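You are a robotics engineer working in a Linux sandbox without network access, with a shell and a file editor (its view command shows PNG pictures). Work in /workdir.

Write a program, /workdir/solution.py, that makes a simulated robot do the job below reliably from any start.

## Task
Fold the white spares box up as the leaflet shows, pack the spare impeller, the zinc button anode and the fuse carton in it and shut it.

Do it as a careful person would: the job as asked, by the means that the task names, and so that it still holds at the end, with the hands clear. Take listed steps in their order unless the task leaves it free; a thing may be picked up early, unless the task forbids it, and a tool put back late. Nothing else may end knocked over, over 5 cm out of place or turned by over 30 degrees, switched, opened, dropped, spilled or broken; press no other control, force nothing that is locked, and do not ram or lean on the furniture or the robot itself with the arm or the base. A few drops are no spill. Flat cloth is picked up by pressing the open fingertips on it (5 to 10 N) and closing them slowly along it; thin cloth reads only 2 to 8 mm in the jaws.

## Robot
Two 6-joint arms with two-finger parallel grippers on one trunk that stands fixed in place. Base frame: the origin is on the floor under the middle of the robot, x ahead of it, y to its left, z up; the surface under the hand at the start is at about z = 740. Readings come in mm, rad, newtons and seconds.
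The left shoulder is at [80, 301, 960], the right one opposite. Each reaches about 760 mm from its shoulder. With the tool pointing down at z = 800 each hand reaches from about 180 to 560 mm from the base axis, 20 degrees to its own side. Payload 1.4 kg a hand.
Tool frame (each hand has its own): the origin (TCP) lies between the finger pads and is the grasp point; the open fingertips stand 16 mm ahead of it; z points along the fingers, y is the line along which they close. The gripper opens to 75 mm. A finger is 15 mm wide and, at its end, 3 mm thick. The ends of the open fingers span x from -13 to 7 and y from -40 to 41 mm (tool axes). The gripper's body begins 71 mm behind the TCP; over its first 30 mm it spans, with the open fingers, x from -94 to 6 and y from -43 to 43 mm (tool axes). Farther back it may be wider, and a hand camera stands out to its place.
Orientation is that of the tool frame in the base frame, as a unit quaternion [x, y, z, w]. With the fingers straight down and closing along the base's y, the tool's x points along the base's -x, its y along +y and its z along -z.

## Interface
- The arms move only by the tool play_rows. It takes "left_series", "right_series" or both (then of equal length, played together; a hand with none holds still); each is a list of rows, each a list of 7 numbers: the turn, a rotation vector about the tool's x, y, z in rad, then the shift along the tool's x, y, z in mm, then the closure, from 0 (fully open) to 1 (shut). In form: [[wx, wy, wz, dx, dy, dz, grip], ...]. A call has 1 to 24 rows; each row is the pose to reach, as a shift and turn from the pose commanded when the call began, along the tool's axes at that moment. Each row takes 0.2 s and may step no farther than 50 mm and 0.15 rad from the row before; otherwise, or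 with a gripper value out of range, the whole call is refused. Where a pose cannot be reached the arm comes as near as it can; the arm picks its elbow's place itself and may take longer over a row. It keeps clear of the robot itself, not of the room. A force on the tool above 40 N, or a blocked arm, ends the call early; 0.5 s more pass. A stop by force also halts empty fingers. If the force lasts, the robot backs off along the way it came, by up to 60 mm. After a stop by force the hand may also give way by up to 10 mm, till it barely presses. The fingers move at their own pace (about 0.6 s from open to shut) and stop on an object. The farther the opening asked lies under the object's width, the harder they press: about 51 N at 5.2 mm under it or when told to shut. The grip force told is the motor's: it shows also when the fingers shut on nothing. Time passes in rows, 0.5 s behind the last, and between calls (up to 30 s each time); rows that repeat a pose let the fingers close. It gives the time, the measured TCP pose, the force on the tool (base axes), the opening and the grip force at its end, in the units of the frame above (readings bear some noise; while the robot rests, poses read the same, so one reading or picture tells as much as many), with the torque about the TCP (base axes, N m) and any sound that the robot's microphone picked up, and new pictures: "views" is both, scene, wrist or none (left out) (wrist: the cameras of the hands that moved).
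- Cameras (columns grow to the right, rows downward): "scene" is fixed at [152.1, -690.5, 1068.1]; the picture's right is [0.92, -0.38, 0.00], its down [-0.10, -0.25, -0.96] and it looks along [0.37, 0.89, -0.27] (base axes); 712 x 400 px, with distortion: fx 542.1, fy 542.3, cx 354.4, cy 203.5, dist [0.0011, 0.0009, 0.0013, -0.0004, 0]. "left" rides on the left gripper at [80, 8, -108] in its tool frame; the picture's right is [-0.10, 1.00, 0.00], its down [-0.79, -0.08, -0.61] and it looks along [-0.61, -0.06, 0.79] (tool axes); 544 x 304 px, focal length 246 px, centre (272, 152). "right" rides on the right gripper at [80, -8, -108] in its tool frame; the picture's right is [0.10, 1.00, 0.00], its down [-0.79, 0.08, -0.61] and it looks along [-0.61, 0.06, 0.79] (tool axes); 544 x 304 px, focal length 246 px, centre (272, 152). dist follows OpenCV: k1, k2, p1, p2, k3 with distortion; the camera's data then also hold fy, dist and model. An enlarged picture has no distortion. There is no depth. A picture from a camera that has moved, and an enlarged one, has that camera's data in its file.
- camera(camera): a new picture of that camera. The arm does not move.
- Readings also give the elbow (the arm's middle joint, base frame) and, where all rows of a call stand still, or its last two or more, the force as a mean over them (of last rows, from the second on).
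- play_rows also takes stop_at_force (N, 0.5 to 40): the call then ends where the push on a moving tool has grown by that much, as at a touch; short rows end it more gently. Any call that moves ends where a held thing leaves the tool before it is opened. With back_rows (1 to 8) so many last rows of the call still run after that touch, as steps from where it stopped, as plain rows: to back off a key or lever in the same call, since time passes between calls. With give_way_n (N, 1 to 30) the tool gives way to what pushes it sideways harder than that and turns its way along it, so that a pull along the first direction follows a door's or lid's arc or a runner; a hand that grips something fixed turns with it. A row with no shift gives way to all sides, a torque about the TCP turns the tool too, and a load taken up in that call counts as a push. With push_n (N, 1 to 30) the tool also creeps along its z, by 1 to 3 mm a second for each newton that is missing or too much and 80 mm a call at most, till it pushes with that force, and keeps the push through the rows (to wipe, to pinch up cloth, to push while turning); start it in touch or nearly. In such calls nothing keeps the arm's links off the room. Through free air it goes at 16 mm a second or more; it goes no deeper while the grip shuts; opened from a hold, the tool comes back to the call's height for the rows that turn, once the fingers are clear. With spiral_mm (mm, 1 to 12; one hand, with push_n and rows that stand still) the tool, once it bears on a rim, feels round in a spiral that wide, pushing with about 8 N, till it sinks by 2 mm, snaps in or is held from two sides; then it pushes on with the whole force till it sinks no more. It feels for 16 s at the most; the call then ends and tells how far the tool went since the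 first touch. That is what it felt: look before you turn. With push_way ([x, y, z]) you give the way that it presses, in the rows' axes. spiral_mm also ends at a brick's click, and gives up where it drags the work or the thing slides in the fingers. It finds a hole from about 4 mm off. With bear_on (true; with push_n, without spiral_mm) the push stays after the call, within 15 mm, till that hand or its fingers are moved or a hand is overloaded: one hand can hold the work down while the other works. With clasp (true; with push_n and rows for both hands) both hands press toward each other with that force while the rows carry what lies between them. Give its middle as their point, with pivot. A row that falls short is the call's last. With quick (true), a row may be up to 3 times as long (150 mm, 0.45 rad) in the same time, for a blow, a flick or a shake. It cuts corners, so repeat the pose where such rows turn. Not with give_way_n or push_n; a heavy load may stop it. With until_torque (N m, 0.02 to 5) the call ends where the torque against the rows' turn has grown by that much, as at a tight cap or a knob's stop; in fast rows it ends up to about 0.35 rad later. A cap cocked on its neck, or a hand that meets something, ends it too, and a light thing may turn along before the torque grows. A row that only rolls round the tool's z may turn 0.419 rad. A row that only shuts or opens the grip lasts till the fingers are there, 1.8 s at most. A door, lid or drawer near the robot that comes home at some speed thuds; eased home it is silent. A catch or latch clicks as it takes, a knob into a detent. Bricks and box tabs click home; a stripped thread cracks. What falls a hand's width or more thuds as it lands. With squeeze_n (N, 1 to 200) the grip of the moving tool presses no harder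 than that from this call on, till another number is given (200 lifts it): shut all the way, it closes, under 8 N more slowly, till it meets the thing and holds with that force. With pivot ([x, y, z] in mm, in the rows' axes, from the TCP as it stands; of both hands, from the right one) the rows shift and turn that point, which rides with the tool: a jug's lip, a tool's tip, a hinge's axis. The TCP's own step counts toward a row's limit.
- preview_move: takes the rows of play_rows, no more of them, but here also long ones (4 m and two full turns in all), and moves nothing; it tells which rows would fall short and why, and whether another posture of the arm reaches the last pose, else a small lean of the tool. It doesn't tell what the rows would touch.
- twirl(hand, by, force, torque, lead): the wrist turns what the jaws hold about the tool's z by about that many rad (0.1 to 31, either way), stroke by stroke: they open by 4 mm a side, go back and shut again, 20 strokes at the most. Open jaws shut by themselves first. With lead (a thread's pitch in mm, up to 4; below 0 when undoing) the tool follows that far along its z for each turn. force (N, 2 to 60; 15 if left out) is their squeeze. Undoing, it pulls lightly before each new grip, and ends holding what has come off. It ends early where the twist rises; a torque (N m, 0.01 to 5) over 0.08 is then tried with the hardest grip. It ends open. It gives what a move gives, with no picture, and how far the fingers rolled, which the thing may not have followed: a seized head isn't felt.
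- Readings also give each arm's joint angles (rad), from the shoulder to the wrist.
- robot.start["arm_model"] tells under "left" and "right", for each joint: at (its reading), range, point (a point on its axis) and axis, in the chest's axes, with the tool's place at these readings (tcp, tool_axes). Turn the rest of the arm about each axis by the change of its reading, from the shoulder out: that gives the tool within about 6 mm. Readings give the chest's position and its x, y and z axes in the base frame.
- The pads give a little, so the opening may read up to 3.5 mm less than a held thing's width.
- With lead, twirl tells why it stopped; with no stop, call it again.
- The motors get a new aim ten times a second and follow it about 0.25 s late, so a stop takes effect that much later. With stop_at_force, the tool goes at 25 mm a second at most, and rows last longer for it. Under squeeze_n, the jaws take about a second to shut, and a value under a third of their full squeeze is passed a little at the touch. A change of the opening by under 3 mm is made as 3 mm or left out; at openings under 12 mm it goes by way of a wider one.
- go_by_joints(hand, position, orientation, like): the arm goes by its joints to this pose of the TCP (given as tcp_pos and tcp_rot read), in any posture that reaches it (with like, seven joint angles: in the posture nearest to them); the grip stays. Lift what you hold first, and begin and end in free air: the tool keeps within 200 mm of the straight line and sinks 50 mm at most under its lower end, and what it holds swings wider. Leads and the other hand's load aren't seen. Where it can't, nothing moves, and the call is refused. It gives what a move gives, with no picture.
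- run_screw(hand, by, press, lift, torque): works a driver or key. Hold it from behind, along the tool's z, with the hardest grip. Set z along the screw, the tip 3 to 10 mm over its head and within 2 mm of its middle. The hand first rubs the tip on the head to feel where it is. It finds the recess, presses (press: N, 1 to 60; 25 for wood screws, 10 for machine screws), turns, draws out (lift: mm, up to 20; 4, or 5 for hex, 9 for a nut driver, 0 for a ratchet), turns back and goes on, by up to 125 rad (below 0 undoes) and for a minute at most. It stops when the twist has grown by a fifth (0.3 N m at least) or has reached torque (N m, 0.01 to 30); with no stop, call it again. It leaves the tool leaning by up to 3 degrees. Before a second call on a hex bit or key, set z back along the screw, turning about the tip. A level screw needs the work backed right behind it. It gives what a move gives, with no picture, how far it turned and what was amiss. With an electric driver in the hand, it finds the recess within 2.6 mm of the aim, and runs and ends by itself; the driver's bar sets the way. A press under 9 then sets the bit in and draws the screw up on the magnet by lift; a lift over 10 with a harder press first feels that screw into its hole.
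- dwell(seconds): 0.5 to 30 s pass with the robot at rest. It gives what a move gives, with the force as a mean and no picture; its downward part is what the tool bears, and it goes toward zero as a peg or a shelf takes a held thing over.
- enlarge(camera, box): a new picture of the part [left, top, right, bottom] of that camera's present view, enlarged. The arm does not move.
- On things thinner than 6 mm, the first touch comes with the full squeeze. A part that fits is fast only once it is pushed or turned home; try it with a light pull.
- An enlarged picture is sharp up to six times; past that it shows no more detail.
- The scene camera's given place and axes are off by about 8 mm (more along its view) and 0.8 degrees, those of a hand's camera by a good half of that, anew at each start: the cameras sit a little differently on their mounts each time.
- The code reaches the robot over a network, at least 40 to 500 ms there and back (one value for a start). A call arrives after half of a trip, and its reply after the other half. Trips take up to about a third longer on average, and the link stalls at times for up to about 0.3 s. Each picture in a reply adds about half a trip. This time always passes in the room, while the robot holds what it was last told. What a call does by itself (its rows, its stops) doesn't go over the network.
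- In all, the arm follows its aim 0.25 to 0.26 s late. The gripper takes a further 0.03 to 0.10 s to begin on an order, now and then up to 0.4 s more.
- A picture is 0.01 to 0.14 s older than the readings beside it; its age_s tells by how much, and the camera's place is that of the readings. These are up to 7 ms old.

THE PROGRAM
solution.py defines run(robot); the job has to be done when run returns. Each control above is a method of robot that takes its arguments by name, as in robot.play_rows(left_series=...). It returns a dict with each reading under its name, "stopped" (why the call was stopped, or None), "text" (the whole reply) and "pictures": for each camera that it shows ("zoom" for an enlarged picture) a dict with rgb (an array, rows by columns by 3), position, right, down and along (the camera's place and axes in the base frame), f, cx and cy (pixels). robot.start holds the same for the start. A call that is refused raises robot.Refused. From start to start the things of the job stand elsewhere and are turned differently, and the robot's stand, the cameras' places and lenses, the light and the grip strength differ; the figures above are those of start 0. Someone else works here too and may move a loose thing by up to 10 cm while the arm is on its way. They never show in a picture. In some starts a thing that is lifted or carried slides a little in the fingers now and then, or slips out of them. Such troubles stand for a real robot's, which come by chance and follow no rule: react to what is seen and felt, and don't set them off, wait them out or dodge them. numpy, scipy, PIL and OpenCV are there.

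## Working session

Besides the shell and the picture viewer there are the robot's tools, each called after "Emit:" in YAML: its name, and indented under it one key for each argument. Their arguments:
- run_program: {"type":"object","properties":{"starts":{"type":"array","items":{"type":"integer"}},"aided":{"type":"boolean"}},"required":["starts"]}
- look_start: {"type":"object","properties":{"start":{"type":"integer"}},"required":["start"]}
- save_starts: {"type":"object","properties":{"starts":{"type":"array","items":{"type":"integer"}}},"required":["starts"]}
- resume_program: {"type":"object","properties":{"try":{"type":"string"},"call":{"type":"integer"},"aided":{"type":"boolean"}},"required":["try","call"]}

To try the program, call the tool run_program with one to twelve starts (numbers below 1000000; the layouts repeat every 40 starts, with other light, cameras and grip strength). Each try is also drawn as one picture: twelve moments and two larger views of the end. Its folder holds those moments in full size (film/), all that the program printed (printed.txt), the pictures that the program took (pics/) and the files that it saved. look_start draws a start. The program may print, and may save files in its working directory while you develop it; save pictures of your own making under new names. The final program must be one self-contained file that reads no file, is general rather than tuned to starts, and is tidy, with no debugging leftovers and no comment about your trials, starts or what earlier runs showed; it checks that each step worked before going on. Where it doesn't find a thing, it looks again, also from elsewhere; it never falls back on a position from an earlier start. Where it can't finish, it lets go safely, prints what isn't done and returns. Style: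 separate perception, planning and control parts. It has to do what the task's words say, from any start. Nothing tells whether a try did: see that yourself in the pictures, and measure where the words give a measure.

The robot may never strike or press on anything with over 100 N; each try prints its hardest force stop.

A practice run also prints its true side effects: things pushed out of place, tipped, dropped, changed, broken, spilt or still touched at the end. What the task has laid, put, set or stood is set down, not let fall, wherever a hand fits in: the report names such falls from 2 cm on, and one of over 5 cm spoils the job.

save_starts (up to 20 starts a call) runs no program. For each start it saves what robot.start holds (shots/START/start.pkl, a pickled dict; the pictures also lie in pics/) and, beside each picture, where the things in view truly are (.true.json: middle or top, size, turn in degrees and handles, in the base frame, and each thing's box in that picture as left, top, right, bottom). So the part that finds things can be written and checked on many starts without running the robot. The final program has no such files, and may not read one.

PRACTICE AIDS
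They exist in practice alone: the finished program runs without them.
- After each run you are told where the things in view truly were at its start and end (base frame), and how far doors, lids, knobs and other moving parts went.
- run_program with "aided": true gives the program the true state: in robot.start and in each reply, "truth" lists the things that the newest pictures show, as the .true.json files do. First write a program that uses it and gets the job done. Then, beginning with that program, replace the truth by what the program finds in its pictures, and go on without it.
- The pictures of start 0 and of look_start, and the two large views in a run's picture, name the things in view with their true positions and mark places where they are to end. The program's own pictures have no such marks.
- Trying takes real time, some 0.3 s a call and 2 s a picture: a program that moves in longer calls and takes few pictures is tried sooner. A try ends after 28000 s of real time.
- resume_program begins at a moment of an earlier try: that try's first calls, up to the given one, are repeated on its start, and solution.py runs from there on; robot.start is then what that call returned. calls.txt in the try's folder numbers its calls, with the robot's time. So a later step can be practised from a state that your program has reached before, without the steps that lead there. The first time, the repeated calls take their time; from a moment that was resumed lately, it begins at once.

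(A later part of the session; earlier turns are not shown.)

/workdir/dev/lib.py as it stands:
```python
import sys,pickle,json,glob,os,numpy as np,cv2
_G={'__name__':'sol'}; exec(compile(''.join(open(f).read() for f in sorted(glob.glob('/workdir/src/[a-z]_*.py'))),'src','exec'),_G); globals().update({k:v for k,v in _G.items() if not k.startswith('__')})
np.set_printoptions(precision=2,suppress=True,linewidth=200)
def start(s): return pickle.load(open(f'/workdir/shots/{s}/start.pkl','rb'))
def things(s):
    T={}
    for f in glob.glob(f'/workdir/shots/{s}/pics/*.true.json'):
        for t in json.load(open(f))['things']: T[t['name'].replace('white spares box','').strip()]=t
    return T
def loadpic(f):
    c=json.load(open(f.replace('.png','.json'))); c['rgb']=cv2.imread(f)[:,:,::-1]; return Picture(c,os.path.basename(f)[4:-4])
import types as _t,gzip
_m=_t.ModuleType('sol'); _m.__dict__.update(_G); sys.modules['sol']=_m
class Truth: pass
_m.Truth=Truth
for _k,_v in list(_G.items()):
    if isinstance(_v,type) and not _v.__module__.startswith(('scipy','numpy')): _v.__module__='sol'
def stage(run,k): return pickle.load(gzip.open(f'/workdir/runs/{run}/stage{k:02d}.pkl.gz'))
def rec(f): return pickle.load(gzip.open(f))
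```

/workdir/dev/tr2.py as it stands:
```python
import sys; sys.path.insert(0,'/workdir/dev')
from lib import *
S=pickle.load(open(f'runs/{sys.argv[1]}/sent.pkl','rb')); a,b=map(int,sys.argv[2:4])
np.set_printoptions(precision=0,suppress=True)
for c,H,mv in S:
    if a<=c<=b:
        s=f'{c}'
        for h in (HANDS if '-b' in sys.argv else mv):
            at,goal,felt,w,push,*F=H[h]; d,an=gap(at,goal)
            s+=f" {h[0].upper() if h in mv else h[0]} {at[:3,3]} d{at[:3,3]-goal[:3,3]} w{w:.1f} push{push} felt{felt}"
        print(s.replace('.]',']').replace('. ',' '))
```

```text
truly, at the end (base frame, mm): white spares box wall top middle [379.0, 214.0, 795.0], turned to 89.1 degrees (shut 90.0, open 0.0); white spares box front wall middle [379.0, 217.0, 768.0], turned to 89.5 degrees (shut 90.0, open 0.0); white spares box lid flap middle [380.0, 206.0, 774.0], turned to 87.9 degrees (shut 90.0, open 0.0); white spares box inner wall middle [379.0, 210.0, 769.0], turned to 90.1 degrees (shut 90.0, open 0.0)
truly, parts that move: white spares box right back ear turns from 90 (shut) to 0 (open) degrees: 0 at the start, -35.7 to 144.2 on the way, 89.5 at the end; white spares box inner wall turns from 90 (shut) to 0 (open) degrees: -0 at the start, -0.1 to 109.9 on the way, 90.1 at the end; white spares box wall top turns from 90 (shut) to 0 (open) degrees: -0 at the start, -0 to 97.9 on the way, 89.1 at the end; white spares box back wall turns from 90 (shut) to 0 (open) degrees: -0 at the start, -1.3 to 90.5 on the way, 87.5 at the end; white spares box front wall turns from 90 (shut) to 0 (open) degrees: -0 at the start, -0.1 to 90.5 on the way, 89.5 at the end; white spares box left front ear turns from 90 (shut) to 0 (open) degrees: -0 at the start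, -26.1 to 146.4 on the way, 89.6 at the end; white spares box right side turns from 90 (shut) to 0 (open) degrees: 0 at the start, 0 to 148.6 on the way, 89.5 at the end; white spares box right lid wing turns from 90 (shut) to 0 (open) degrees: 0 at the start, 0 to 149.2 on the way, 88.7 at the end
ALL DONE 560

start 109: the program ran to its end; ended at 1759 s after 582 calls; force stops 2, the hardest at 40 N; side effects: spares box back is still touched; picture: runs/073_start109/film.png
truly, at the start (base frame, mm): white spares box middle [294.0, -216.0, 741.0], turned -55.0 degrees; spare impeller middle [310.0, 36.0, 751.0], turned -51.0 degrees; white spares box inside top [295.0, -215.0, 743.0], turned -55.0 degrees; zinc button anode middle [572.0, -14.0, 750.0], turned -95.0 degrees; white spares box left back ear middle [307.0, -56.0, 741.0], turned to 0.0 degrees (shut 90.0, open 0.0); white spares box left side middle [223.0, -115.0, 741.0], turned to 0.0 degrees (shut 90.0, open 0.0); white spares box right front ear middle [281.0, -376.0, 741.0], turned to -0.0 degrees (shut 90.0, open 0.0); white spares box left lid wing middle [396.0, -6.0, 741.0], turned to 0.0 degrees (shut 90.0, open 0.0); white spares box back wall middle [378.0, -156.0, 741.0], turned to -0.0 degrees (shut 90.0, open 0.0); white spares box right side middle [365.0, -317.0, 741.0], turned to 0.0 degrees (shut 90.0, open 0.0); white spares box wall top middle [185.0, -293.0, 741.0], turned to -0.0 degrees (shut 90.0, open 0.0); white spares box front wall middle [210.0, -275.0, 741.0], turned to -0.0 degrees (shut 90.0, open 0.0); white spares box inner wall middle [161.0, -310.0, 741.0], turned to -0.0 degrees (shut 90.0, open 0.0); white spares box left front ear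 middle [139.0, -174.0, 741.0], turned to -0.0 degrees (shut 90.0, open 0.0); white spares box lid middle [458.0, -100.0, 741.0], turned to 0.0 degrees (shut 90.0, open 0.0); white spares box right back ear middle [449.0, -257.0, 741.0], turned to 0.0 degrees (shut 90.0, open 0.0)
truly, at the end (base frame, mm): white spares box middle [366.0, -10.0, 743.0], turned 0.0 degrees; spare impeller middle [399.0, -435.0, 751.0], turned -130.0 degrees; white spares box inside top [366.0, -8.0, 744.0], turned 0.0 degrees; white spares box back wall middle [366.0, 94.0, 741.0], turned to 1.1 degrees (shut 90.0, open 0.0); white spares box inner wall middle [366.0, -97.0, 803.0], turned to 69.0 degrees (shut 90.0, open 0.0); white spares box left back ear middle [298.0, 66.0, 769.0], turned to 85.4 degrees (shut 90.0, open 0.0); white spares box wall top middle [366.0, -120.0, 789.0], turned to 34.2 degrees (shut 90.0, open 0.0); white spares box right back ear middle [435.0, 66.0, 770.0], turned to 86.0 degrees (shut 90.0, open 0.0); white spares box front wall middle [366.0, -103.0, 765.0], turned to 50.0 degrees (shut 90.0, open 0.0); white spares box right front ear middle [435.0, -84.0, 772.0], turned to 86.7 degrees (shut 90.0, open 0.0); white spares box left front ear middle [298.0, -84.0, 771.0], turned to 86.6 degrees (shut 90.0, open 0.0); white spares box lid middle [365.0, 192.0, 741.0], turned to -0.1 degrees (shut 90.0, open 0.0); white spares box left side middle [269.0, -9.0, 769.0], turned to 88.5 degrees (shut 90.0, open 0.0); white spares box right side middle [464.0, -9.0, 769.0], turned to 86.8 degrees (shut 90.0, open 0.0); white spares box left lid wing middle [253.0, 195.0, 742.0], turned to 0.4 degrees (shut 90.0, open 0.0); white spares box right lid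 wing middle [478.0, 195.0, 742.0], turned to 0.3 degrees (shut 90.0, open 0.0)
truly, parts that move: white spares box left back ear turns from 90 (shut) to 0 (open) degrees: 0 at the start, -29.7 to 145.5 on the way, 85.4 at the end; white spares box left side turns from 90 (shut) to 0 (open) degrees: 0 at the start, 0 to 147.3 on the way, 88.5 at the end; white spares box right front ear turns from 90 (shut) to 0 (open) degrees: -0 at the start, -25 to 145.1 on the way, 86.7 at the end; white spares box left lid wing turns from 90 (shut) to 0 (open) degrees: 0 at the start, 0 to 1 on the way, 0.4 at the end; white spares box back wall turns from 90 (shut) to 0 (open) degrees: -0 at the start, -0.8 to 21.6 on the way, 1.1 at the end; white spares box right side turns from 90 (shut) to 0 (open) degrees: 0 at the start, 0 to 144.8 on the way, 86.8 at the end; white spares box wall top turns from 90 (shut) to 0 (open) degrees: -0 at the start, -0 to 98.3 on the way, 34.2 at the end; white spares box front wall turns from 90 (shut) to 0 (open) degrees: -0 at the start, -0.1 to 90.5 on the way, 50 at the end
A try failed, as the right jaws read 15.5 mm where they should hold card
A try failed, as the inner wall's tabs do not click home
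A try failed, as the right jaws read 49.2 mm where they should hold card
A try failed, as the inner wall's tabs do not click home
FAILED lock the inner wall 582 Trouble('all tries have failed')

start 83: the program ran to its end; ended at 944 s after 312 calls; force stops 1, the hardest at 40 N; side effects: none; picture: runs/073_start83/film.png
truly, at the start (base frame, mm): white spares box middle [453.0, 16.0, 741.0], turned 28.0 degrees; spare impeller middle [489.0, 472.0, 751.0], turned -115.0 degrees; white spares box inside top [452.0, 18.0, 743.0], turned 28.0 degrees; zinc button anode middle [648.0, 288.0, 750.0], turned 3.0 degrees; fuse carton middle [576.0, -324.0, 750.0], turned -6.0 degrees; white spares box lid flap middle [316.0, 277.0, 741.0], turned to 0.0 degrees (shut 90.0, open 0.0); white spares box lid middle [359.0, 194.0, 741.0], turned to 0.0 degrees (shut 90.0, open 0.0); white spares box right lid wing middle [457.0, 250.0, 741.0], turned to 0.0 degrees (shut 90.0, open 0.0); white spares box left lid wing middle [258.0, 145.0, 741.0], turned to 0.0 degrees (shut 90.0, open 0.0); white spares box back wall middle [405.0, 108.0, 741.0], turned to -0.0 degrees (shut 90.0, open 0.0); white spares box right back ear middle [514.0, 164.0, 741.0], turned to 0.0 degrees (shut 90.0, open 0.0); white spares box left back ear middle [296.0, 50.0, 741.0], turned to 0.0 degrees (shut 90.0, open 0.0); white spares box right side middle [562.0, 74.0, 741.0], turned to 0.0 degrees (shut 90.0, open 0.0); white spares box left side middle [344.0, -41.0, 741.0], turned to 0.0 degrees (shut 90.0, open 0.0); white spares box left front ear middle [392.0, -132.0, 741.0], turned to -0.0 degrees (shut 90.0, open 0.0); white spares box front wall middle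 [501.0, -75.0, 741.0], turned to -0.0 degrees (shut 90.0, open 0.0)
truly, at the end (base frame, mm): white spares box middle [417.0, -45.0, 741.0], turned 11.0 degrees; spare impeller middle [489.0, 472.0, 751.0], turned -115.0 degrees; white spares box inside top [417.0, -44.0, 743.0], turned 11.0 degrees; zinc button anode middle [648.0, 288.0, 750.0], turned 3.0 degrees; fuse carton middle [576.0, -324.0, 750.0], turned -6.0 degrees; white spares box wall top middle [432.0, -117.0, 796.0], turned to 70.0 degrees (shut 90.0, open 0.0); white spares box left side middle [322.0, -65.0, 768.0], turned to 89.3 degrees (shut 90.0, open 0.0); white spares box inner wall middle [431.0, -112.0, 771.0], turned to 105.8 degrees (shut 90.0, open 0.0); white spares box front wall middle [432.0, -120.0, 768.0], turned to 89.6 degrees (shut 90.0, open 0.0); white spares box left back ear middle [336.0, 15.0, 768.0], turned to 86.4 degrees (shut 90.0, open 0.0); white spares box right front ear middle [498.0, -104.0, 769.0], turned to 89.6 degrees (shut 90.0, open 0.0); white spares box right side middle [513.0, -26.0, 768.0], turned to 88.3 degrees (shut 90.0, open 0.0); white spares box right back ear middle [469.0, 42.0, 769.0], turned to 86.2 degrees (shut 90.0, open 0.0); white spares box back wall middle [397.0, 56.0, 741.0], turned to 0.0 degrees (shut 90.0, open 0.0); white spares box left lid wing middle [266.0, 133.0, 742.0], turned to 0.2 degrees (shut 90.0, open 0.0); white spares box lid middle [377.0, 152.0, 741.0], turned to -0.0 degrees (shut 90.0, open 0.0)
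truly, parts that move: white spares box lid flap turns from 90 (shut) to 0 (open) degrees: 0 at the start, 0 to 0.2 on the way, 0.1 at the end; white spares box lid turns from 90 (shut) to 0 (open) degrees: 0 at the start, -0.2 to 0.2 on the way, -0 at the end; white spares box right lid wing turns from 90 (shut) to 0 (open) degrees: 0 at the start, 0 to 0.1 on the way, 0.1 at the end; white spares box left lid wing turns from 90 (shut) to 0 (open) degrees: 0 at the start, 0 to 0.4 on the way, 0.2 at the end; white spares box back wall turns from 90 (shut) to 0 (open) degrees: -0 at the start, -0.9 to 9.6 on the way, 0 at the end; white spares box right back ear turns from 90 (shut) to 0 (open) degrees: 0 at the start, -19.5 to 145.6 on the way, 86.2 at the end; white spares box left back ear turns from 90 (shut) to 0 (open) degrees: 0 at the start, -27.9 to 145.9 on the way, 86.4 at the end; white spares box right side turns from 90 (shut) to 0 (open) degrees: 0 at the start, 0 to 143.2 on the way, 88.3 at the end
A try failed, as the inner wall's tabs do not click home
FAILED lock the inner wall 312 Trouble('the hands cannot get at the card to slide it')

start 89: the program ran to its end; ended at 1518 s after 519 calls; force stops 0; side effects: none; picture: runs/073_start89/film.png
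truly, at the start (base frame, mm): white spares box middle [391.0, 144.0, 741.0], turned 19.0 degrees; spare impeller middle [457.0, 510.0, 751.0], turned 47.0 degrees; white spares box inside top [390.0, 146.0, 743.0], turned 19.0 degrees; zinc button anode middle [359.0, 543.0, 750.0], turned -155.0 degrees; fuse carton middle [440.0, -245.0, 750.0], turned 153.0 degrees; white spares box left front ear middle [309.0, 7.0, 741.0], turned to -0.0 degrees (shut 90.0, open 0.0); white spares box left side middle [275.0, 103.0, 741.0], turned to 0.0 degrees (shut 90.0, open 0.0); white spares box front wall middle [425.0, 47.0, 741.0], turned to -0.0 degrees (shut 90.0, open 0.0); white spares box wall top middle [435.0, 18.0, 741.0], turned to -0.0 degrees (shut 90.0, open 0.0); white spares box lid middle [324.0, 334.0, 741.0], turned to 0.0 degrees (shut 90.0, open 0.0); white spares box left lid wing middle [217.0, 300.0, 741.0], turned to 0.0 degrees (shut 90.0, open 0.0); white spares box inner wall middle [445.0, -9.0, 741.0], turned to -0.0 degrees (shut 90.0, open 0.0); white spares box left back ear middle [241.0, 200.0, 741.0], turned to 0.0 degrees (shut 90.0, open 0.0); white spares box back wall middle [357.0, 241.0, 741.0], turned to -0.0 degrees (shut 90.0, open 0.0); white spares box lid flap middle [293.0, 422.0, 741.0], turned to 0.0 degrees (shut 90.0, open 0.0); white spares box right lid wing middle [429.0, 374.0, 741.0], turned to 0.0 degrees (shut 90.0, open 0.0)
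truly, at the end (base frame, mm): white spares box wall top middle [392.0, -192.0, 795.0], turned to 88.1 degrees (shut 90.0, open 0.0); white spares box front wall middle [391.0, -195.0, 768.0], turned to 89.5 degrees (shut 90.0, open 0.0); white spares box inner wall middle [392.0, -188.0, 769.0], turned to 91.1 degrees (shut 90.0, open 0.0)
truly, parts that move: white spares box left front ear turns from 90 (shut) to 0 (open) degrees: -0 at the start, -29.6 to 145.3 on the way, 89.6 at the end; white spares box left side turns from 90 (shut) to 0 (open) degrees: 0 at the start, 0 to 147 on the way, 89.4 at the end; white spares box front wall turns from 90 (shut) to 0 (open) degrees: -0 at the start, -0.1 to 90.5 on the way, 89.5 at the end; white spares box wall top turns from 90 (shut) to 0 (open) degrees: -0 at the start, -0 to 98.2 on the way, 88.1 at the end; white spares box lid turns from 90 (shut) to 0 (open) degrees: 0 at the start, -0.4 to 92.1 on the way, 92.1 at the end; white spares box left lid wing turns from 90 (shut) to 0 (open) degrees: 0 at the start, 0 to 149.2 on the way, 88.8 at the end; white spares box inner wall turns from 90 (shut) to 0 (open) degrees: -0 at the start, -0 to 110.1 on the way, 91.1 at the end; white spares box left back ear turns from 90 (shut) to 0 (open) degrees: 0 at the start, -28.2 to 146.2 on the way, 89.4 at the end
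ALL DONE 517

start 96: the program ran to its end; ended at 1648 s after 575 calls; force stops 0; side effects: none; picture: runs/073_start96/film.png
truly, at the start (base frame, mm): white spares box middle [413.0, 152.0, 741.0], turned -32.0 degrees; spare impeller middle [325.0, 523.0, 751.0], turned -25.0 degrees; white spares box inside top [414.0, 153.0, 743.0], turned -32.0 degrees; zinc button anode middle [309.0, 388.0, 750.0], turned -6.0 degrees; fuse carton middle [310.0, -167.0, 750.0], turned -163.0 degrees; white spares box left back ear middle [364.0, 304.0, 741.0], turned to 0.0 degrees (shut 90.0, open 0.0); white spares box left lid wing middle [428.0, 384.0, 741.0], turned to 0.0 degrees (shut 90.0, open 0.0); white spares box left side middle [309.0, 218.0, 741.0], turned to 0.0 degrees (shut 90.0, open 0.0); white spares box back wall middle [468.0, 239.0, 741.0], turned to -0.0 degrees (shut 90.0, open 0.0); white spares box left front ear middle [254.0, 131.0, 741.0], turned to -0.0 degrees (shut 90.0, open 0.0); white spares box lid middle [521.0, 321.0, 741.0], turned to 0.0 degrees (shut 90.0, open 0.0); white spares box lid flap middle [571.0, 400.0, 741.0], turned to 0.0 degrees (shut 90.0, open 0.0); white spares box inner wall middle [325.0, 14.0, 741.0], turned to -0.0 degrees (shut 90.0, open 0.0); white spares box front wall middle [357.0, 64.0, 741.0], turned to -0.0 degrees (shut 90.0, open 0.0); white spares box right front ear middle [461.0, -1.0, 741.0], turned to -0.0 degrees (shut 90.0, open 0.0); white spares box wall top middle [341.0, 39.0, 741.0], turned to -0.0 degrees (shut 90.0, open 0.0)
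truly, at the end (base frame, mm): white spares box wall top middle [396.0, -196.0, 795.0], turned to 88.5 degrees (shut 90.0, open 0.0); white spares box front wall middle [395.0, -199.0, 768.0], turned to 89.5 degrees (shut 90.0, open 0.0); white spares box inner wall middle [396.0, -192.0, 769.0], turned to 90.8 degrees (shut 90.0, open 0.0); white spares box lid flap middle [397.0, -188.0, 771.0], turned to 86.7 degrees (shut 90.0, open 0.0)
truly, parts that move: white spares box left back ear turns from 90 (shut) to 0 (open) degrees: 0 at the start, -27.4 to 146 on the way, 89.5 at the end; white spares box left lid wing turns from 90 (shut) to 0 (open) degrees: 0 at the start, 0 to 149.1 on the way, 88.9 at the end; white spares box left side turns from 90 (shut) to 0 (open) degrees: 0 at the start, 0 to 146.1 on the way, 89.4 at the end; white spares box back wall turns from 90 (shut) to 0 (open) degrees: -0 at the start, -1.1 to 90.5 on the way, 87.6 at the end; white spares box left front ear turns from 90 (shut) to 0 (open) degrees: -0 at the start, -27.9 to 145.6 on the way, 89.6 at the end; white spares box lid turns from 90 (shut) to 0 (open) degrees: 0 at the start, -0.3 to 93.1 on the way, 93.1 at the end; white spares box lid flap turns from 90 (shut) to 0 (open) degrees: 0 at the start, -17 to 123.2 on the way, 86.7 at the end; white spares box inner wall turns from 90 (shut) to 0 (open) degrees: -0 at the start, -0 to 110.1 on the way, 90.8 at the end
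A try failed, as the right jaws read 16.9 mm where they should hold card
ALL DONE 573

start 97: the program ran to its end; ended at 1529 s after 520 calls; force stops 1, the hardest at 40 N; side effects: none; picture: runs/073_start97/film.png
truly, at the start (base frame, mm): white spares box middle [470.0, -36.0, 741.0], turned 10.0 degrees; spare impeller middle [540.0, 396.0, 751.0], turned 43.0 degrees; white spares box inside top [469.0, -34.0, 743.0], turned 10.0 degrees; zinc button anode middle [323.0, 343.0, 750.0], turned 35.0 degrees; fuse carton middle [426.0, -374.0, 750.0], turned 99.0 degrees; white spares box lid flap middle [418.0, 254.0, 741.0], turned to 0.0 degrees (shut 90.0, open 0.0); white spares box lid middle [435.0, 162.0, 741.0], turned to 0.0 degrees (shut 90.0, open 0.0); white spares box left lid wing middle [323.0, 146.0, 741.0], turned to 0.0 degrees (shut 90.0, open 0.0); white spares box back wall middle [452.0, 66.0, 741.0], turned to -0.0 degrees (shut 90.0, open 0.0); white spares box right lid wing middle [545.0, 185.0, 741.0], turned to 0.0 degrees (shut 90.0, open 0.0); white spares box left back ear middle [331.0, 44.0, 741.0], turned to 0.0 degrees (shut 90.0, open 0.0); white spares box right back ear middle [573.0, 86.0, 741.0], turned to 0.0 degrees (shut 90.0, open 0.0); white spares box left side middle [348.0, -57.0, 741.0], turned to 0.0 degrees (shut 90.0, open 0.0); white spares box right side middle [591.0, -15.0, 741.0], turned to 0.0 degrees (shut 90.0, open 0.0); white spares box left front ear middle [366.0, -158.0, 741.0], turned to -0.0 degrees (shut 90.0, open 0.0); white spares box front wall middle [488.0, -138.0, 741.0], turned to -0.0 degrees (shut 90.0, open 0.0)
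truly, at the end (base frame, mm): white spares box wall top middle [394.0, -193.0, 795.0], turned to 88.8 degrees (shut 90.0, open 0.0); white spares box front wall middle [394.0, -196.0, 768.0], turned to 89.5 degrees (shut 90.0, open 0.0)
truly, parts that move: white spares box lid flap turns from 90 (shut) to 0 (open) degrees: 0 at the start, -16.2 to 123.5 on the way, 88.3 at the end; white spares box lid turns from 90 (shut) to 0 (open) degrees: 0 at the start, -0.4 to 91.3 on the way, 91.3 at the end; white spares box left lid wing turns from 90 (shut) to 0 (open) degrees: 0 at the start, 0 to 149.3 on the way, 89 at the end; white spares box back wall turns from 90 (shut) to 0 (open) degrees: -0 at the start, -1.1 to 90.5 on the way, 87.5 at the end; white spares box right lid wing turns from 90 (shut) to 0 (open) degrees: 0 at the start, 0 to 149.6 on the way, 89.3 at the end; white spares box left back ear turns from 90 (shut) to 0 (open) degrees: 0 at the start, -28.5 to 146.4 on the way, 89.4 at the end; white spares box right back ear turns from 90 (shut) to 0 (open) degrees: 0 at the start, -26.4 to 146.2 on the way, 89.4 at the end; white spares box left side turns from 90 (shut) to 0 (open) degrees: 0 at the start, 0 to 147 on the way, 89.4 at the end
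ALL DONE 518

start 101: the program ran to its end; ended at 1784 s after 614 calls; force stops 1, the hardest at 40 N; side effects: none; picture: runs/073_start101/film.png
truly, at the start (base frame, mm): white spares box middle [504.0, 66.0, 741.0], turned 32.0 degrees; spare impeller middle [639.0, 418.0, 751.0], turned -24.0 degrees; white spares box inside top [503.0, 68.0, 743.0], turned 32.0 degrees; zinc button anode middle [415.0, 491.0, 750.0], turned -110.0 degrees; fuse carton middle [616.0, -345.0, 750.0], turned 159.0 degrees; white spares box left lid wing middle [300.0, 179.0, 741.0], turned to 0.0 degrees (shut 90.0, open 0.0); white spares box lid middle [396.0, 236.0, 741.0], turned to -0.0 degrees (shut 90.0, open 0.0); white spares box left side middle [400.0, 0.0, 741.0], turned to 0.0 degrees (shut 90.0, open 0.0); white spares box lid flap middle [347.0, 315.0, 741.0], turned to 0.0 degrees (shut 90.0, open 0.0); white spares box left back ear middle [345.0, 87.0, 741.0], turned to 0.0 degrees (shut 90.0, open 0.0); white spares box back wall middle [449.0, 154.0, 741.0], turned to -0.0 degrees (shut 90.0, open 0.0); white spares box left front ear middle [455.0, -86.0, 741.0], turned to -0.0 degrees (shut 90.0, open 0.0); white spares box right lid wing middle [490.0, 299.0, 741.0], turned to 0.0 degrees (shut 90.0, open 0.0); white spares box right back ear middle [553.0, 219.0, 741.0], turned to 0.0 degrees (shut 90.0, open 0.0); white spares box front wall middle [559.0, -21.0, 741.0], turned to -0.0 degrees (shut 90.0, open 0.0); white spares box wall top middle [575.0, -46.0, 741.0], turned to -0.0 degrees (shut 90.0, open 0.0)
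truly, at the end (base frame, mm): 
truly, parts that move: white spares box left lid wing turns from 90 (shut) to 0 (open) degrees: 0 at the start, 0 to 150.5 on the way, 89.5 at the end; white spares box lid turns from 90 (shut) to 0 (open) degrees: -0 at the start, -0.5 to 94.5 on the way, 94.5 at the end; white spares box left side turns from 90 (shut) to 0 (open) degrees: 0 at the start, -2.5 to 146.4 on the way, 89.6 at the end; white spares box lid flap turns from 90 (shut) to 0 (open) degrees: 0 at the start, -15.2 to 122.1 on the way, 85.2 at the end; white spares box left back ear turns from 90 (shut) to 0 (open) degrees: 0 at the start, -27.9 to 145.6 on the way, 89.5 at the end; white spares box back wall turns from 90 (shut) to 0 (open) degrees: -0 at the start, -0.5 to 90.4 on the way, 87.7 at the end; white spares box left front ear turns from 90 (shut) to 0 (open) degrees: -0 at the start, -27.9 to 145.4 on the way, 89.6 at the end; white spares box right lid wing turns from 90 (shut) to 0 (open) degrees: 0 at the start, 0 to 149.2 on the way, 88.9 at the end
A try failed, as stopped in row 21 (right hand): the arm was blocked (hand on something outside); the commanded pose is now the measured one
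ALL DONE 613

start 102: the program ran to its end; ended at 1830 s after 618 calls; force stops 0; side effects: none; picture: runs/073_start102/film.png
truly, at the start (base frame, mm): white spares box middle [470.0, -96.0, 741.0], turned -12.0 degrees; spare impeller middle [378.0, 263.0, 751.0], turned -176.0 degrees; white spares box inside top [470.0, -94.0, 743.0], turned -12.0 degrees; zinc button anode middle [573.0, 279.0, 750.0], turned -85.0 degrees; fuse carton middle [457.0, -420.0, 750.0], turned 143.0 degrees; white spares box left front ear middle [328.0, -170.0, 741.0], turned to -0.0 degrees (shut 90.0, open 0.0); white spares box left back ear middle [372.0, 31.0, 741.0], turned to 0.0 degrees (shut 90.0, open 0.0); white spares box left lid wing middle [404.0, 128.0, 741.0], turned to 0.0 degrees (shut 90.0, open 0.0); white spares box front wall middle [448.0, -197.0, 741.0], turned to -0.0 degrees (shut 90.0, open 0.0); white spares box wall top middle [441.0, -226.0, 741.0], turned to -0.0 degrees (shut 90.0, open 0.0); white spares box inner wall middle [435.0, -255.0, 741.0], turned to -0.0 degrees (shut 90.0, open 0.0); white spares box left side middle [350.0, -69.0, 741.0], turned to 0.0 degrees (shut 90.0, open 0.0); white spares box back wall middle [492.0, 5.0, 741.0], turned to -0.0 degrees (shut 90.0, open 0.0); white spares box lid middle [513.0, 101.0, 741.0], turned to 0.0 degrees (shut 90.0, open 0.0); white spares box right front ear middle [568.0, -222.0, 741.0], turned to -0.0 degrees (shut 90.0, open 0.0); white spares box lid flap middle [533.0, 192.0, 741.0], turned to 0.0 degrees (shut 90.0, open 0.0)
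truly, at the end (base frame, mm): white spares box wall top middle [410.0, -183.0, 795.0], turned to 89.2 degrees (shut 90.0, open 0.0)
truly, parts that move: white spares box left front ear turns from 90 (shut) to 0 (open) degrees: -0 at the start, -29.1 to 146.6 on the way, 89.6 at the end; white spares box left back ear turns from 90 (shut) to 0 (open) degrees: 0 at the start, -27.9 to 146 on the way, 89.5 at the end; white spares box left lid wing turns from 90 (shut) to 0 (open) degrees: 0 at the start, 0 to 149.6 on the way, 89 at the end; white spares box front wall turns from 90 (shut) to 0 (open) degrees: -0 at the start, -0.1 to 90.5 on the way, 89.5 at the end; white spares box wall top turns from 90 (shut) to 0 (open) degrees: -0 at the start, -0.5 to 97.9 on the way, 89.2 at the end; white spares box inner wall turns from 90 (shut) to 0 (open) degrees: -0 at the start, -0.5 to 108.1 on the way, 90.1 at the end; white spares box left side turns from 90 (shut) to 0 (open) degrees: 0 at the start, 0 to 146.8 on the way, 89.4 at the end; white spares box back wall turns from 90 (shut) to 0 (open) degrees: -0 at the start, -0.5 to 90.5 on the way, 87.6 at the end
A try failed, as the card does not stay folded
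A try failed, as the card does not stay folded
A try failed, as the card does not stay folded
A try failed, as the box has been moved
ALL DONE 617

start 116: the program ran to its end; ended at 1500 s after 530 calls; force stops 1, the hardest at 40 N; side effects: none; picture: runs/073_start116/film.png
truly, at the start (base frame, mm): white spares box middle [462.0, -2.0, 741.0], turned 49.0 degrees; spare impeller middle [576.0, 391.0, 751.0], turned 114.0 degrees; white spares box inside top [460.0, -1.0, 743.0], turned 49.0 degrees; zinc button anode middle [364.0, 328.0, 750.0], turned 77.0 degrees; fuse carton middle [590.0, -257.0, 750.0], turned 29.0 degrees; white spares box right lid wing middle [382.0, 217.0, 741.0], turned to 0.0 degrees (shut 90.0, open 0.0); white spares box left side middle [380.0, -95.0, 741.0], turned to 0.0 degrees (shut 90.0, open 0.0); white spares box left back ear middle [303.0, -27.0, 741.0], turned to 0.0 degrees (shut 90.0, open 0.0); white spares box lid flap middle [240.0, 192.0, 741.0], turned to -0.0 degrees (shut 90.0, open 0.0); white spares box lid middle [310.0, 131.0, 741.0], turned to -0.0 degrees (shut 90.0, open 0.0); white spares box left front ear middle [457.0, -162.0, 741.0], turned to -0.0 degrees (shut 90.0, open 0.0); white spares box right back ear middle [466.0, 158.0, 741.0], turned to 0.0 degrees (shut 90.0, open 0.0); white spares box back wall middle [384.0, 66.0, 741.0], turned to -0.0 degrees (shut 90.0, open 0.0); white spares box left lid wing middle [234.0, 48.0, 741.0], turned to 0.0 degrees (shut 90.0, open 0.0); white spares box front wall middle [539.0, -70.0, 741.0], turned to -0.0 degrees (shut 90.0, open 0.0); white spares box wall top middle [562.0, -90.0, 741.0], turned to -0.0 degrees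 (shut 90.0, open 0.0)
truly, at the end (base frame, mm): white spares box middle [425.0, -100.0, 741.0], turned -6.0 degrees; white spares box wall top middle [417.0, -173.0, 795.0], turned to 88.0 degrees (shut 90.0, open 0.0)
truly, parts that move: white spares box right lid wing turns from 90 (shut) to 0 (open) degrees: 0 at the start, 0 to 149.3 on the way, 89.1 at the end; white spares box left side turns from 90 (shut) to 0 (open) degrees: 0 at the start, 0 to 146.6 on the way, 89.4 at the end; white spares box left back ear turns from 90 (shut) to 0 (open) degrees: 0 at the start, -27.9 to 144.9 on the way, 89.4 at the end; white spares box lid flap turns from 90 (shut) to 0 (open) degrees: -0 at the start, -15.5 to 122.1 on the way, 87.7 at the end; white spares box lid turns from 90 (shut) to 0 (open) degrees: -0 at the start, -0.3 to 92 on the way, 92 at the end; white spares box left front ear turns from 90 (shut) to 0 (open) degrees: -0 at the start, -28.1 to 145.7 on the way, 89.6 at the end; white spares box right back ear turns from 90 (shut) to 0 (open) degrees: 0 at the start, -25.1 to 145.9 on the way, 89.4 at the end; white spares box back wall turns from 90 (shut) to 0 (open) degrees: -0 at the start, -1.1 to 90.5 on the way, 87.6 at the end
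ALL DONE 528
```

```bash
cd /workdir; for s in 109 83; do echo == $s; sed -n '/STAGE 10/,$p' runs/073_start$s/log.txt | cut -c1-200 | sed 's/; the commanded.*//' | grep -v "^ *File\|^ *log(\|~~~\|hold reads" | head -42; done
```

```text
== 109
STAGE 10 raise the front wall call 370 clock 987 12:35:55
  script hold_floor 371-377 w0.0
  look 379 r1 (375,16,10.6) mis 1.22 d0.8 f=0 [3s] err(-2.1,0.7,-0.1) f:0/0
  script raise_front 379-388 w40.0
  look 390 r1 (378,17,10.4) mis 1.05 d0.8 f=40 [5s] err(0.6,0.9,-0.2) f:40/38
  saved 10 390
STAGE 11 lock the inner wall call 390 clock 1038 12:36:40
  script roll_over 390-399 w28.9
  script squeeze_wall 399-400 w15.5
  PRINT A try failed, as the right jaws read 15.5 mm where they should hold card
  look 415 l4 (378,14,10.7) mis 1.40 d0.9 f=54 top=69 in=42 [33s] err(0.2,-2.4,0.0) f:54/52 top:69/57 in:42/55 bE+:96/87 bE-:96/87
  script hold_floor 415-420 w0.0
  look 426 r2 (377,19,10.7) mis 1.33 d0.6 f=50 [10s] err(0.1,2.8,0.0) f:50/52 top:68/57 in:43/55 bE+:97/87 bE-:98/87
  script roll_over 426-435 w38.5
  script squeeze_wall 435-438 w26.3
   TEXT 439 stopped in row 10 (left hand): the force on the tool passed its limit at 40 N 
  script push_inner_wall 438-442 w20.4
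   TEXT 443 stopped in row 6 (right hand): the held thing left the tool
  look 455 r4 (385,-26,12.0) mis 2.10 d0.4  [32s] err(0.3,-16.0,1.2) f:85/52 top:81/34 in:101/69 s+:90/87 bE-:96/86 tilt1
  script press_wall_top 455-461 w0.0
  PRINT A try failed, as the inner wall's tabs do not click home
  look 482 l4 (382,-10,11.1) mis 1.46 d0.9 f=47 top=57 in=49 [38s] err(1.5,-1.9,0.0) f:47/48 top:57/34 in:49/69 fE+:83/87 bE+:91/86 bE-:100/86
  script drag 482-487 w0.0
  script drag 487-496 w0.0
  script drag 496-497 w0.0
  look 501 r1 (375,12,7.3) mis 1.38 d0.8  [4s] err(2.5,-0.9,-0.7) f:41/48 top:60/34 in:49/69 fE+:82/86 bE-:92/86
  script hold_floor 501-508 w0.0
  look 514 r3 (372,19,7.8) mis 1.42 d0.5 f=44 [16s] err(-0.0,5.6,-0.1) f:44/48 top:56/34 in:48/69 fE+:82/86 bE-:90/86
  script roll_over 514-523 w49.6
  script squeeze_wall 523-524 w49.2
  PRINT A try failed, as the right jaws read 49.2 mm where they should hold card
  look 539 l4 (364,16,3.8) mis 2.01 d1.0 f=66 top=65 in=48 [47s] err(0.9,-11.7,1.5) f:66/50 top:65/34 in:48/69 fE+:83/86 s-:85/88 bE-:95/86
  script hold_floor 539-547 w0.0
  look 551 r2 (364,18,2.4) mis 1.14 d0.6 f=60 [10s] err(0.3,-9.8,0.1) f:60/50 top:65/34 in:47/69 fE+:81/86 fE-:82/86 bE-:97/86
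  script roll_over 551-558 w29.2
  script squeeze_wall 558-561 w26.6
   TEXT 562 stopped in row 10 (left hand): the force on the tool passed its limit at 40 N 
  script push_inner_wall 561-565 w20.0
  look 576 r4 (363,-18,1.3) mis 1.79 d0.4  [32s] err(3.2,-10.4,1.3) f:84/52 top:81/34 in:100/69 b:0/4 fE+:81/87 bE+:81/86 fE-:83/87 bE-:98/86 tilt4
  script press_wall_top 576-582 w0.0
  PRINT A try failed, as the inner wall's tabs do not click home
  PRINT FAILED lock the inner wall 582 Trouble('all tries have failed')
== 83
STAGE 10 raise the front wall call 243 clock 721 12:33:43
  script hold_floor 244-250 w0.0
  look 252 r1 (416,-28,10.9) mis 1.04 d0.8 f=0 [2s] err(0.1,1.9,0.2) f:0/0
  script raise_front 252-261 w39.6
  look 266 r2 (415,-29,10.8) mis 1.14 d0.5 f=40 [9s] err(-1.0,1.2,-0.0) f:40/38
  saved 10 266
STAGE 11 lock the inner wall call 266 clock 785 12:34:33
  script roll_over 266-273 w28.6
  script squeeze_wall 273-276 w26.4
  script squeeze_wall 276-279 w26.2
   TEXT 280 stopped in row 11 (left hand): the force on the tool passed its limit at 40 N 
  script push_inner_wall 279-283 w20.6
  look 289 r2 (422,-55,11.0) mis 0.88 d0.6  [8s] err(1.6,0.8,0.1) top:80/70 in:99/108
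  script press_wall_top 289-294 w0.0
  PRINT A try failed, as the inner wall's tabs do not click home
  look 312 l4 (417,-52,11.0) mis 0.78 d1.2 f=89 top=55 in=90 [17s] err(-0.0,-0.6,-0.2) f:89/90 top:55/70 in:90/106 fE-:84/90
  PRINT FAILED lock the inner wall 312 Trouble('the hands cannot get at the card to slide it')
FAILED lock the inner wall g(f"STAGE {k} {what} call {r.calls} clock {job.arms.reply['clock']:.0f} {time.strftime('%H:%M:%S')}"); job.persist(action,TRIES)
    return action(again)
    self.get_ready(step.site, step.holder, ["front"])
    self.bring(site)
    scripts, reached = drag(self, self.models, site.place)
    raise Trouble("the hands cannot get at the card to slide it")
sol.Trouble: the hands cannot get at the card to slide it
```

```bash
cd /workdir; for s in 81 87 88 108 109 83 89 96 97 101 102 116; do echo == $s; grep -n "TEXT.*stopped\|PRINT A try\|OOR\|tight" runs/073_start$s/log.txt | grep -v "left the tool" | cut -c1-150 | sed 's/; the commanded.*//; s/(the readings.*//' | head -8; done
```

```text
== 81
76:   TEXT 307 stopped in row 12 (right hand): the force on the tool passed its limit at 40 N 
== 87
== 88
80:   TEXT 310 stopped in row 11 (left hand): the force on the tool passed its limit at 40 N 
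== 108
84:   TEXT 334 stopped in row 8 (right hand): the arm was blocked
85:   TEXT 335 stopped in row 6 (right hand): the arm was blocked
== 109
112:  PRINT A try failed, as the right jaws read 15.5 mm where they should hold card
119:   TEXT 439 stopped in row 10 (left hand): the force on the tool passed its limit at 40 N 
124:  PRINT A try failed, as the inner wall's tabs do not click home
135:  PRINT A try failed, as the right jaws read 49.2 mm where they should hold card
142:   TEXT 562 stopped in row 10 (left hand): the force on the tool passed its limit at 40 N 
146:  PRINT A try failed, as the inner wall's tabs do not click home
== 83
73:   TEXT 280 stopped in row 11 (left hand): the force on the tool passed its limit at 40 N 
77:  PRINT A try failed, as the inner wall's tabs do not click home
== 89
== 96
84:  PRINT A try failed, as the right jaws read 16.9 mm where they should hold card
== 97
80:   TEXT 297 stopped in row 12 (left hand): the force on the tool passed its limit at 40 N 
== 101
15:   TEXT 88 stopped in row 21 (right hand): the arm was blocked (hand on something outside)
17:  PRINT A try failed, as stopped in row 21 (right hand): the arm was blocked (hand on something outside)
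99:   TEXT 391 stopped in row 11 (left hand): the force on the tool passed its limit at 40 N 
== 102
71:  PRINT A try failed, as the card does not stay folded
78:  PRINT A try failed, as the card does not stay folded
85:  PRINT A try failed, as the card does not stay folded
137:  PRINT A try failed, as the box has been moved
== 116
80:   TEXT 311 stopped in row 10 (left hand): the force on the tool passed its limit at 40 N 
```

```bash
cd /workdir; for r in runs/073_*; do echo == $r $(grep -o "tray ([^)]*)" $r/log.txt | head -1); sed -n '/STAGE 11/,/STAGE 12/p' $r/log.txt | grep "script\|heard\|stopped\|look" | head -14 | sed 's/; the commanded.*//; s/(the readings.*//; s/stopped in row [0-9]*//; s/the held thing left the tool/LEFT/; s/the force on the tool passed its limit at//; s/script //; s/TEXT //; s/heard.*click.*click/CLICK2/; s/heard.*click.*/CLICK/; s/look [0-9]* .*err/err/' | cut -c1-60 | tr -s ' ' | tr '\n' ';'; echo; done
```

```text
== runs/073_start101 tray (418,-20,1.6)
 381 (right hand): LEFT; roll_over 373-384 w26.8; squeeze_wall 384-387 w26.5; squeeze_wall 387-390 w26.4; 391 (left hand): 40 N ; 393 CLICK2; push_inner_wall 390-394 w20.7; err(-0.5,3.0,0.2) ; press_wall_top 404-411 w0.0;
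== runs/073_start102 tray (400,-20,6.0)
 366 (right hand): LEFT; roll_over 357-368 w27.7; squeeze_wall 368-371 w26.6; squeeze_wall 371-374 w26.2; push_inner_wall 374-376 w20.5; err(0.4,0.0,-0.1) fE+:84/90 bE+:90/86; 386 CLICK2; press_wall_top 382-388 w0.0;
== runs/073_start108 tray (368,100,179.2)
 333 (left hand): LEFT; 334 (right hand): the arm was blocked; 335 (right hand): the arm was blocked; 337 (left hand): LEFT; roll_over 327-340 w28.4; squeeze_wall 340-343 w26.3; 345 CLICK2; push_inner_wall 343-345 w20.9; err(0.2,1.2,-0.1) fE-:85/90; press_wall_top 352-360 w0.0;
== runs/073_start109 tray (372,14,6.8)
 roll_over 390-399 w28.9; squeeze_wall 399-400 w15.5; err(0.2,-2.4,0.0) f:54/52 top:69/57 in:42/55 bE+:96/87 bE-; hold_floor 415-420 w0.0; err(0.1,2.8,0.0) f:50/52 top:68/57 in:43/55 bE+:97/87 bE-:; roll_over 426-435 w38.5; squeeze_wall 435-438 w26.3; 439 (left hand): 40 N ; push_inner_wall 438-442 w20.4; 443 (right hand): LEFT; err(0.3,-16.0,1.2) f:85/52 top:81/34 in:101/69 s+:90/87 bE; press_wall_top 455-461 w0.0; err(1.5,-1.9,0.0) f:47/48 top:57/34 in:49/69 fE+:83/87 bE+; drag 482-487 w0.0;
== runs/073_start116 tray (400,-20,6.0)
 roll_over 296-304 w29.0; squeeze_wall 304-307 w26.4; squeeze_wall 307-310 w26.4; 311 (left hand): 40 N ; push_inner_wall 310-314 w20.7; err(0.2,2.3,0.3) fE-:85/90; 326 CLICK2; press_wall_top 320-328 w0.0;
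== runs/073_start81 tray (400,40,180.0)
 roll_over 291-300 w28.3; squeeze_wall 300-303 w26.2; squeeze_wall 303-306 w26.2; 307 (right hand): 40 N ; push_inner_wall 306-310 w20.6; err(0.7,0.4,-0.3) ; 322 CLICK2; press_wall_top 316-324 w0.0;
== runs/073_start83 tray (400,-20,6.0)
 roll_over 266-273 w28.6; squeeze_wall 273-276 w26.4; squeeze_wall 276-279 w26.2; 280 (left hand): 40 N ; push_inner_wall 279-283 w20.6; err(1.6,0.8,0.1) top:80/70 in:99/108; press_wall_top 289-294 w0.0; err(-0.0,-0.6,-0.2) f:89/90 top:55/70 in:90/106 fE-:84/90; scripts, reached = drag(self, self.models, site.place);
== runs/073_start87 tray (364,70,176.8)
 roll_over 288-296 w28.1; squeeze_wall 296-299 w26.3; squeeze_wall 299-302 w26.3; push_inner_wall 302-304 w20.5; 305 CLICK2; err(-1.5,0.1,0.4) ; press_wall_top 307-313 w0.0;
== runs/073_start88 tray (400,-40,6.0)
 roll_over 294-303 w27.3; squeeze_wall 303-306 w26.4; squeeze_wall 306-309 w26.4; 310 (left hand): 40 N ; 312 CLICK2; push_inner_wall 309-313 w20.7; err(0.3,2.9,-0.1) ; press_wall_top 319-325 w0.0;
== runs/073_start89 tray (386,-0,6.0)
 287 (right hand): LEFT; roll_over 279-290 w27.4; squeeze_wall 290-293 w26.3; squeeze_wall 293-296 w26.3; push_inner_wall 296-298 w20.4; err(0.3,1.6,0.2) bE+:90/86; 308 CLICK2; press_wall_top 304-310 w0.0;
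== runs/073_start96 tray (400,-20,6.0)
 322 (right hand): LEFT; 324 (right hand): LEFT; roll_over 315-326 w29.4; squeeze_wall 326-327 w16.9; err(-0.5,-2.5,0.2) f:53/52 top:62/58 in:38/43 fE+:82/86 fE; hold_floor 345-353 w0.0; err(-0.7,-0.6,-0.1) f:53/52 top:62/58 in:37/43 fE+:82/86 f; roll_over 357-366 w28.6; squeeze_wall 366-369 w26.5; push_inner_wall 369-371 w20.5; err(0.3,0.4,0.1) fE+:80/90 fE-:86/90; 381 CLICK2; press_wall_top 376-383 w0.0;
== runs/073_start97 tray (400,-40,6.0)
 roll_over 281-290 w27.9; squeeze_wall 290-293 w26.5; squeeze_wall 293-296 w26.5; 297 (left hand): 40 N ; 300 CLICK2; push_inner_wall 296-300 w20.7; err(0.7,-0.1,-0.1) ; press_wall_top 306-314 w0.0;
```

```bash
cd /workdir; for s in 83 116 87; do echo == $s; a=$(grep -o "roll_over [0-9]*-[0-9]*" runs/073_start$s/log.txt | head -1 | sed 's/.*-//'); python3 dev/tr2.py 073_start$s $a $((a+11)) -b | tr -s ' ' | sed 's/push/p/g; s/felt/f/g; s/\[ /[/g'; done
```

```text
== 83
273 l [397 38 754] d[-9 5 -5] w0.0 p[0 0 -22] f[1 -2 -24] R [426 -92 776] d[-2 0 10] w28.6 p[0 0 0] f[1 0 -3]
274 l [398 38 755] d[-9 5 -4] w0.0 p[0 0 -22] f[1 -1 -24] R [428 -102 776] d[-1 -2 11] w8.4 p[0 0 0] f[1 0 -4]
276 l [398 38 755] d[-9 5 -4] w0.0 p[0 0 -22] f[1 -1 -24] R [431 -100 772] d[2 -0 7] w26.4 p[0 0 0] f[-0 -0 -1]
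277 l [398 38 755] d[-9 5 -4] w0.0 p[0 0 -22] f[1 -1 -24] R [428 -102 765] d[-1 -2 -0] w8.2 p[0 0 0] f[0 -0 2]
279 l [398 38 755] d[-9 5 -4] w0.0 p[0 0 -22] f[1 -1 -24] R [430 -101 766] d[1 -2 1] w26.2 p[0 0 0] f[0 -0 0]
280 l [405 23 760] d[-2 -10 1] w0.0 p[0 0 -22] f[0 2 -21] R [433 -129 766] d[2 -18 -2] w32.2 p[3 -16 0] f[2 -13 2]
281 L [397 41 755] d[-10 8 -4] w0.0 p[0 0 -19] f[0 0 -17] r [433 -132 766] d[-0 -2 0] w32.2 p[0 0 0] f[-0 1 0]
282 l [396 39 755] d[-10 6 -4] w0.0 p[0 0 -19] f[-0 1 -16] R [433 -145 767] d[2 -34 -1] w33.1 p[3 -16 0] f[1 -9 0]
283 l [396 39 755] d[-10 6 -4] w0.0 p[0 0 -19] f[-0 1 -16] R [426 -121 764] d[-3 -22 -1] w20.6 p[0 0 0] f[-1 4 0]
284 l [396 39 755] d[-10 6 -4] w0.0 p[0 0 -19] f[-0 1 -16] R [428 -112 828] d[-1 -12 -2] w20.2 p[0 0 0] f[-0 3 3]
== 116
304 l [389 49 752] d[-6 5 -7] w0.0 p[0 0 -22] f[0 -0 -21] R [414 -81 776] d[0 -1 10] w29.0 p[0 0 0] f[1 0 -4]
305 l [389 49 753] d[-6 4 -6] w0.0 p[0 0 -22] f[0 -1 -21] R [415 -88 774] d[0 -1 9] w8.6 p[0 0 0] f[1 0 -3]
307 l [389 49 753] d[-6 4 -6] w0.0 p[0 0 -22] f[0 -1 -21] R [419 -87 773] d[4 -0 8] w26.4 p[0 0 0] f[0 0 -3]
308 l [389 49 753] d[-6 4 -6] w0.0 p[0 0 -22] f[0 -1 -21] R [415 -89 762] d[-0 -2 -3] w8.4 p[0 0 0] f[0 -0 2]
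310 l [389 49 753] d[-6 4 -6] w0.0 p[0 0 -22] f[0 -1 -21] R [415 -89 762] d[0 -2 -3] w26.4 p[0 0 0] f[0 -0 2]
311 l [396 39 759] d[1 -5 0] w0.0 p[0 0 -22] f[0 1 -22] R [417 -107 764] d[0 -9 -4] w32.3 p[3 -16 0] f[3 -15 2]
312 L [387 46 753] d[-8 2 -6] w0.0 p[0 0 -19] f[-1 3 -13] r [416 -109 764] d[-1 -2 -0] w32.3 p[0 0 0] f[0 1 0]
313 l [386 44 753] d[-9 -0 -6] w0.0 p[0 0 -19] f[-1 4 -12] R [418 -125 765] d[1 -26 -3] w33.4 p[3 -16 0] f[2 -10 2]
314 l [385 44 753] d[-10 0 -6] w0.0 p[0 0 -19] f[-1 4 -12] R [412 -99 760] d[-3 -13 -5] w20.7 p[0 0 0] f[-1 2 2]
315 l [386 45 754] d[-9 1 -5] w0.0 p[0 0 -19] f[-1 3 -13] R [415 -92 827] d[0 -5 -3] w20.5 p[0 0 0] f[0 2 2]
== 87
296 L [371 135 775] d[1 0 9] w28.1 p[0 0 0] f[0 -0 -5] r [350 5 752] d[-8 -4 -7] w0.0 p[0 0 -22] f[-0 -0 -21]
297 L [372 143 774] d[1 1 9] w8.3 p[0 0 0] f[1 -0 -5] r [350 5 752] d[-8 -4 -7] w0.0 p[0 0 -22] f[-0 -0 -21]
299 L [375 142 772] d[4 -0 7] w26.3 p[0 0 0] f[0 0 -3] r [351 5 752] d[-8 -4 -7] w0.0 p[0 0 -22] f[-0 -0 -21]
300 L [373 143 767] d[2 1 2] w8.3 p[0 0 0] f[0 -0 -1] r [351 5 752] d[-8 -4 -7] w0.0 p[0 0 -22] f[-0 -0 -21]
302 L [373 143 767] d[2 1 2] w26.3 p[0 0 0] f[0 0 -1] r [351 5 752] d[-8 -4 -7] w0.0 p[0 0 -22] f[-0 -0 -21]
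303 L [372 172 768] d[-0 18 0] w33.5 p[1 16 0] f[1 13 -0] r [351 12 752] d[-7 3 -7] w0.0 p[0 0 -22] f[-1 -3 -17]
304 L [370 147 764] d[-1 5 -1] w20.5 p[0 0 0] f[-0 -1 0] r [352 13 752] d[-7 4 -7] w0.0 p[0 0 -22] f[-1 -3 -17]
305 L [372 144 833] d[2 2 3] w20.5 p[0 0 0] f[0 -1 0] r [351 12 752] d[-7 3 -7] w0.0 p[0 0 -22] f[-1 -3 -17]
306 L [288 158 828] d[1 -1 1] w74.9 p[0 0 0] f[0 -0 1] r [351 12 752] d[-7 3 -7] w0.0 p[0 0 -22] f[-1 -3 -18]
```

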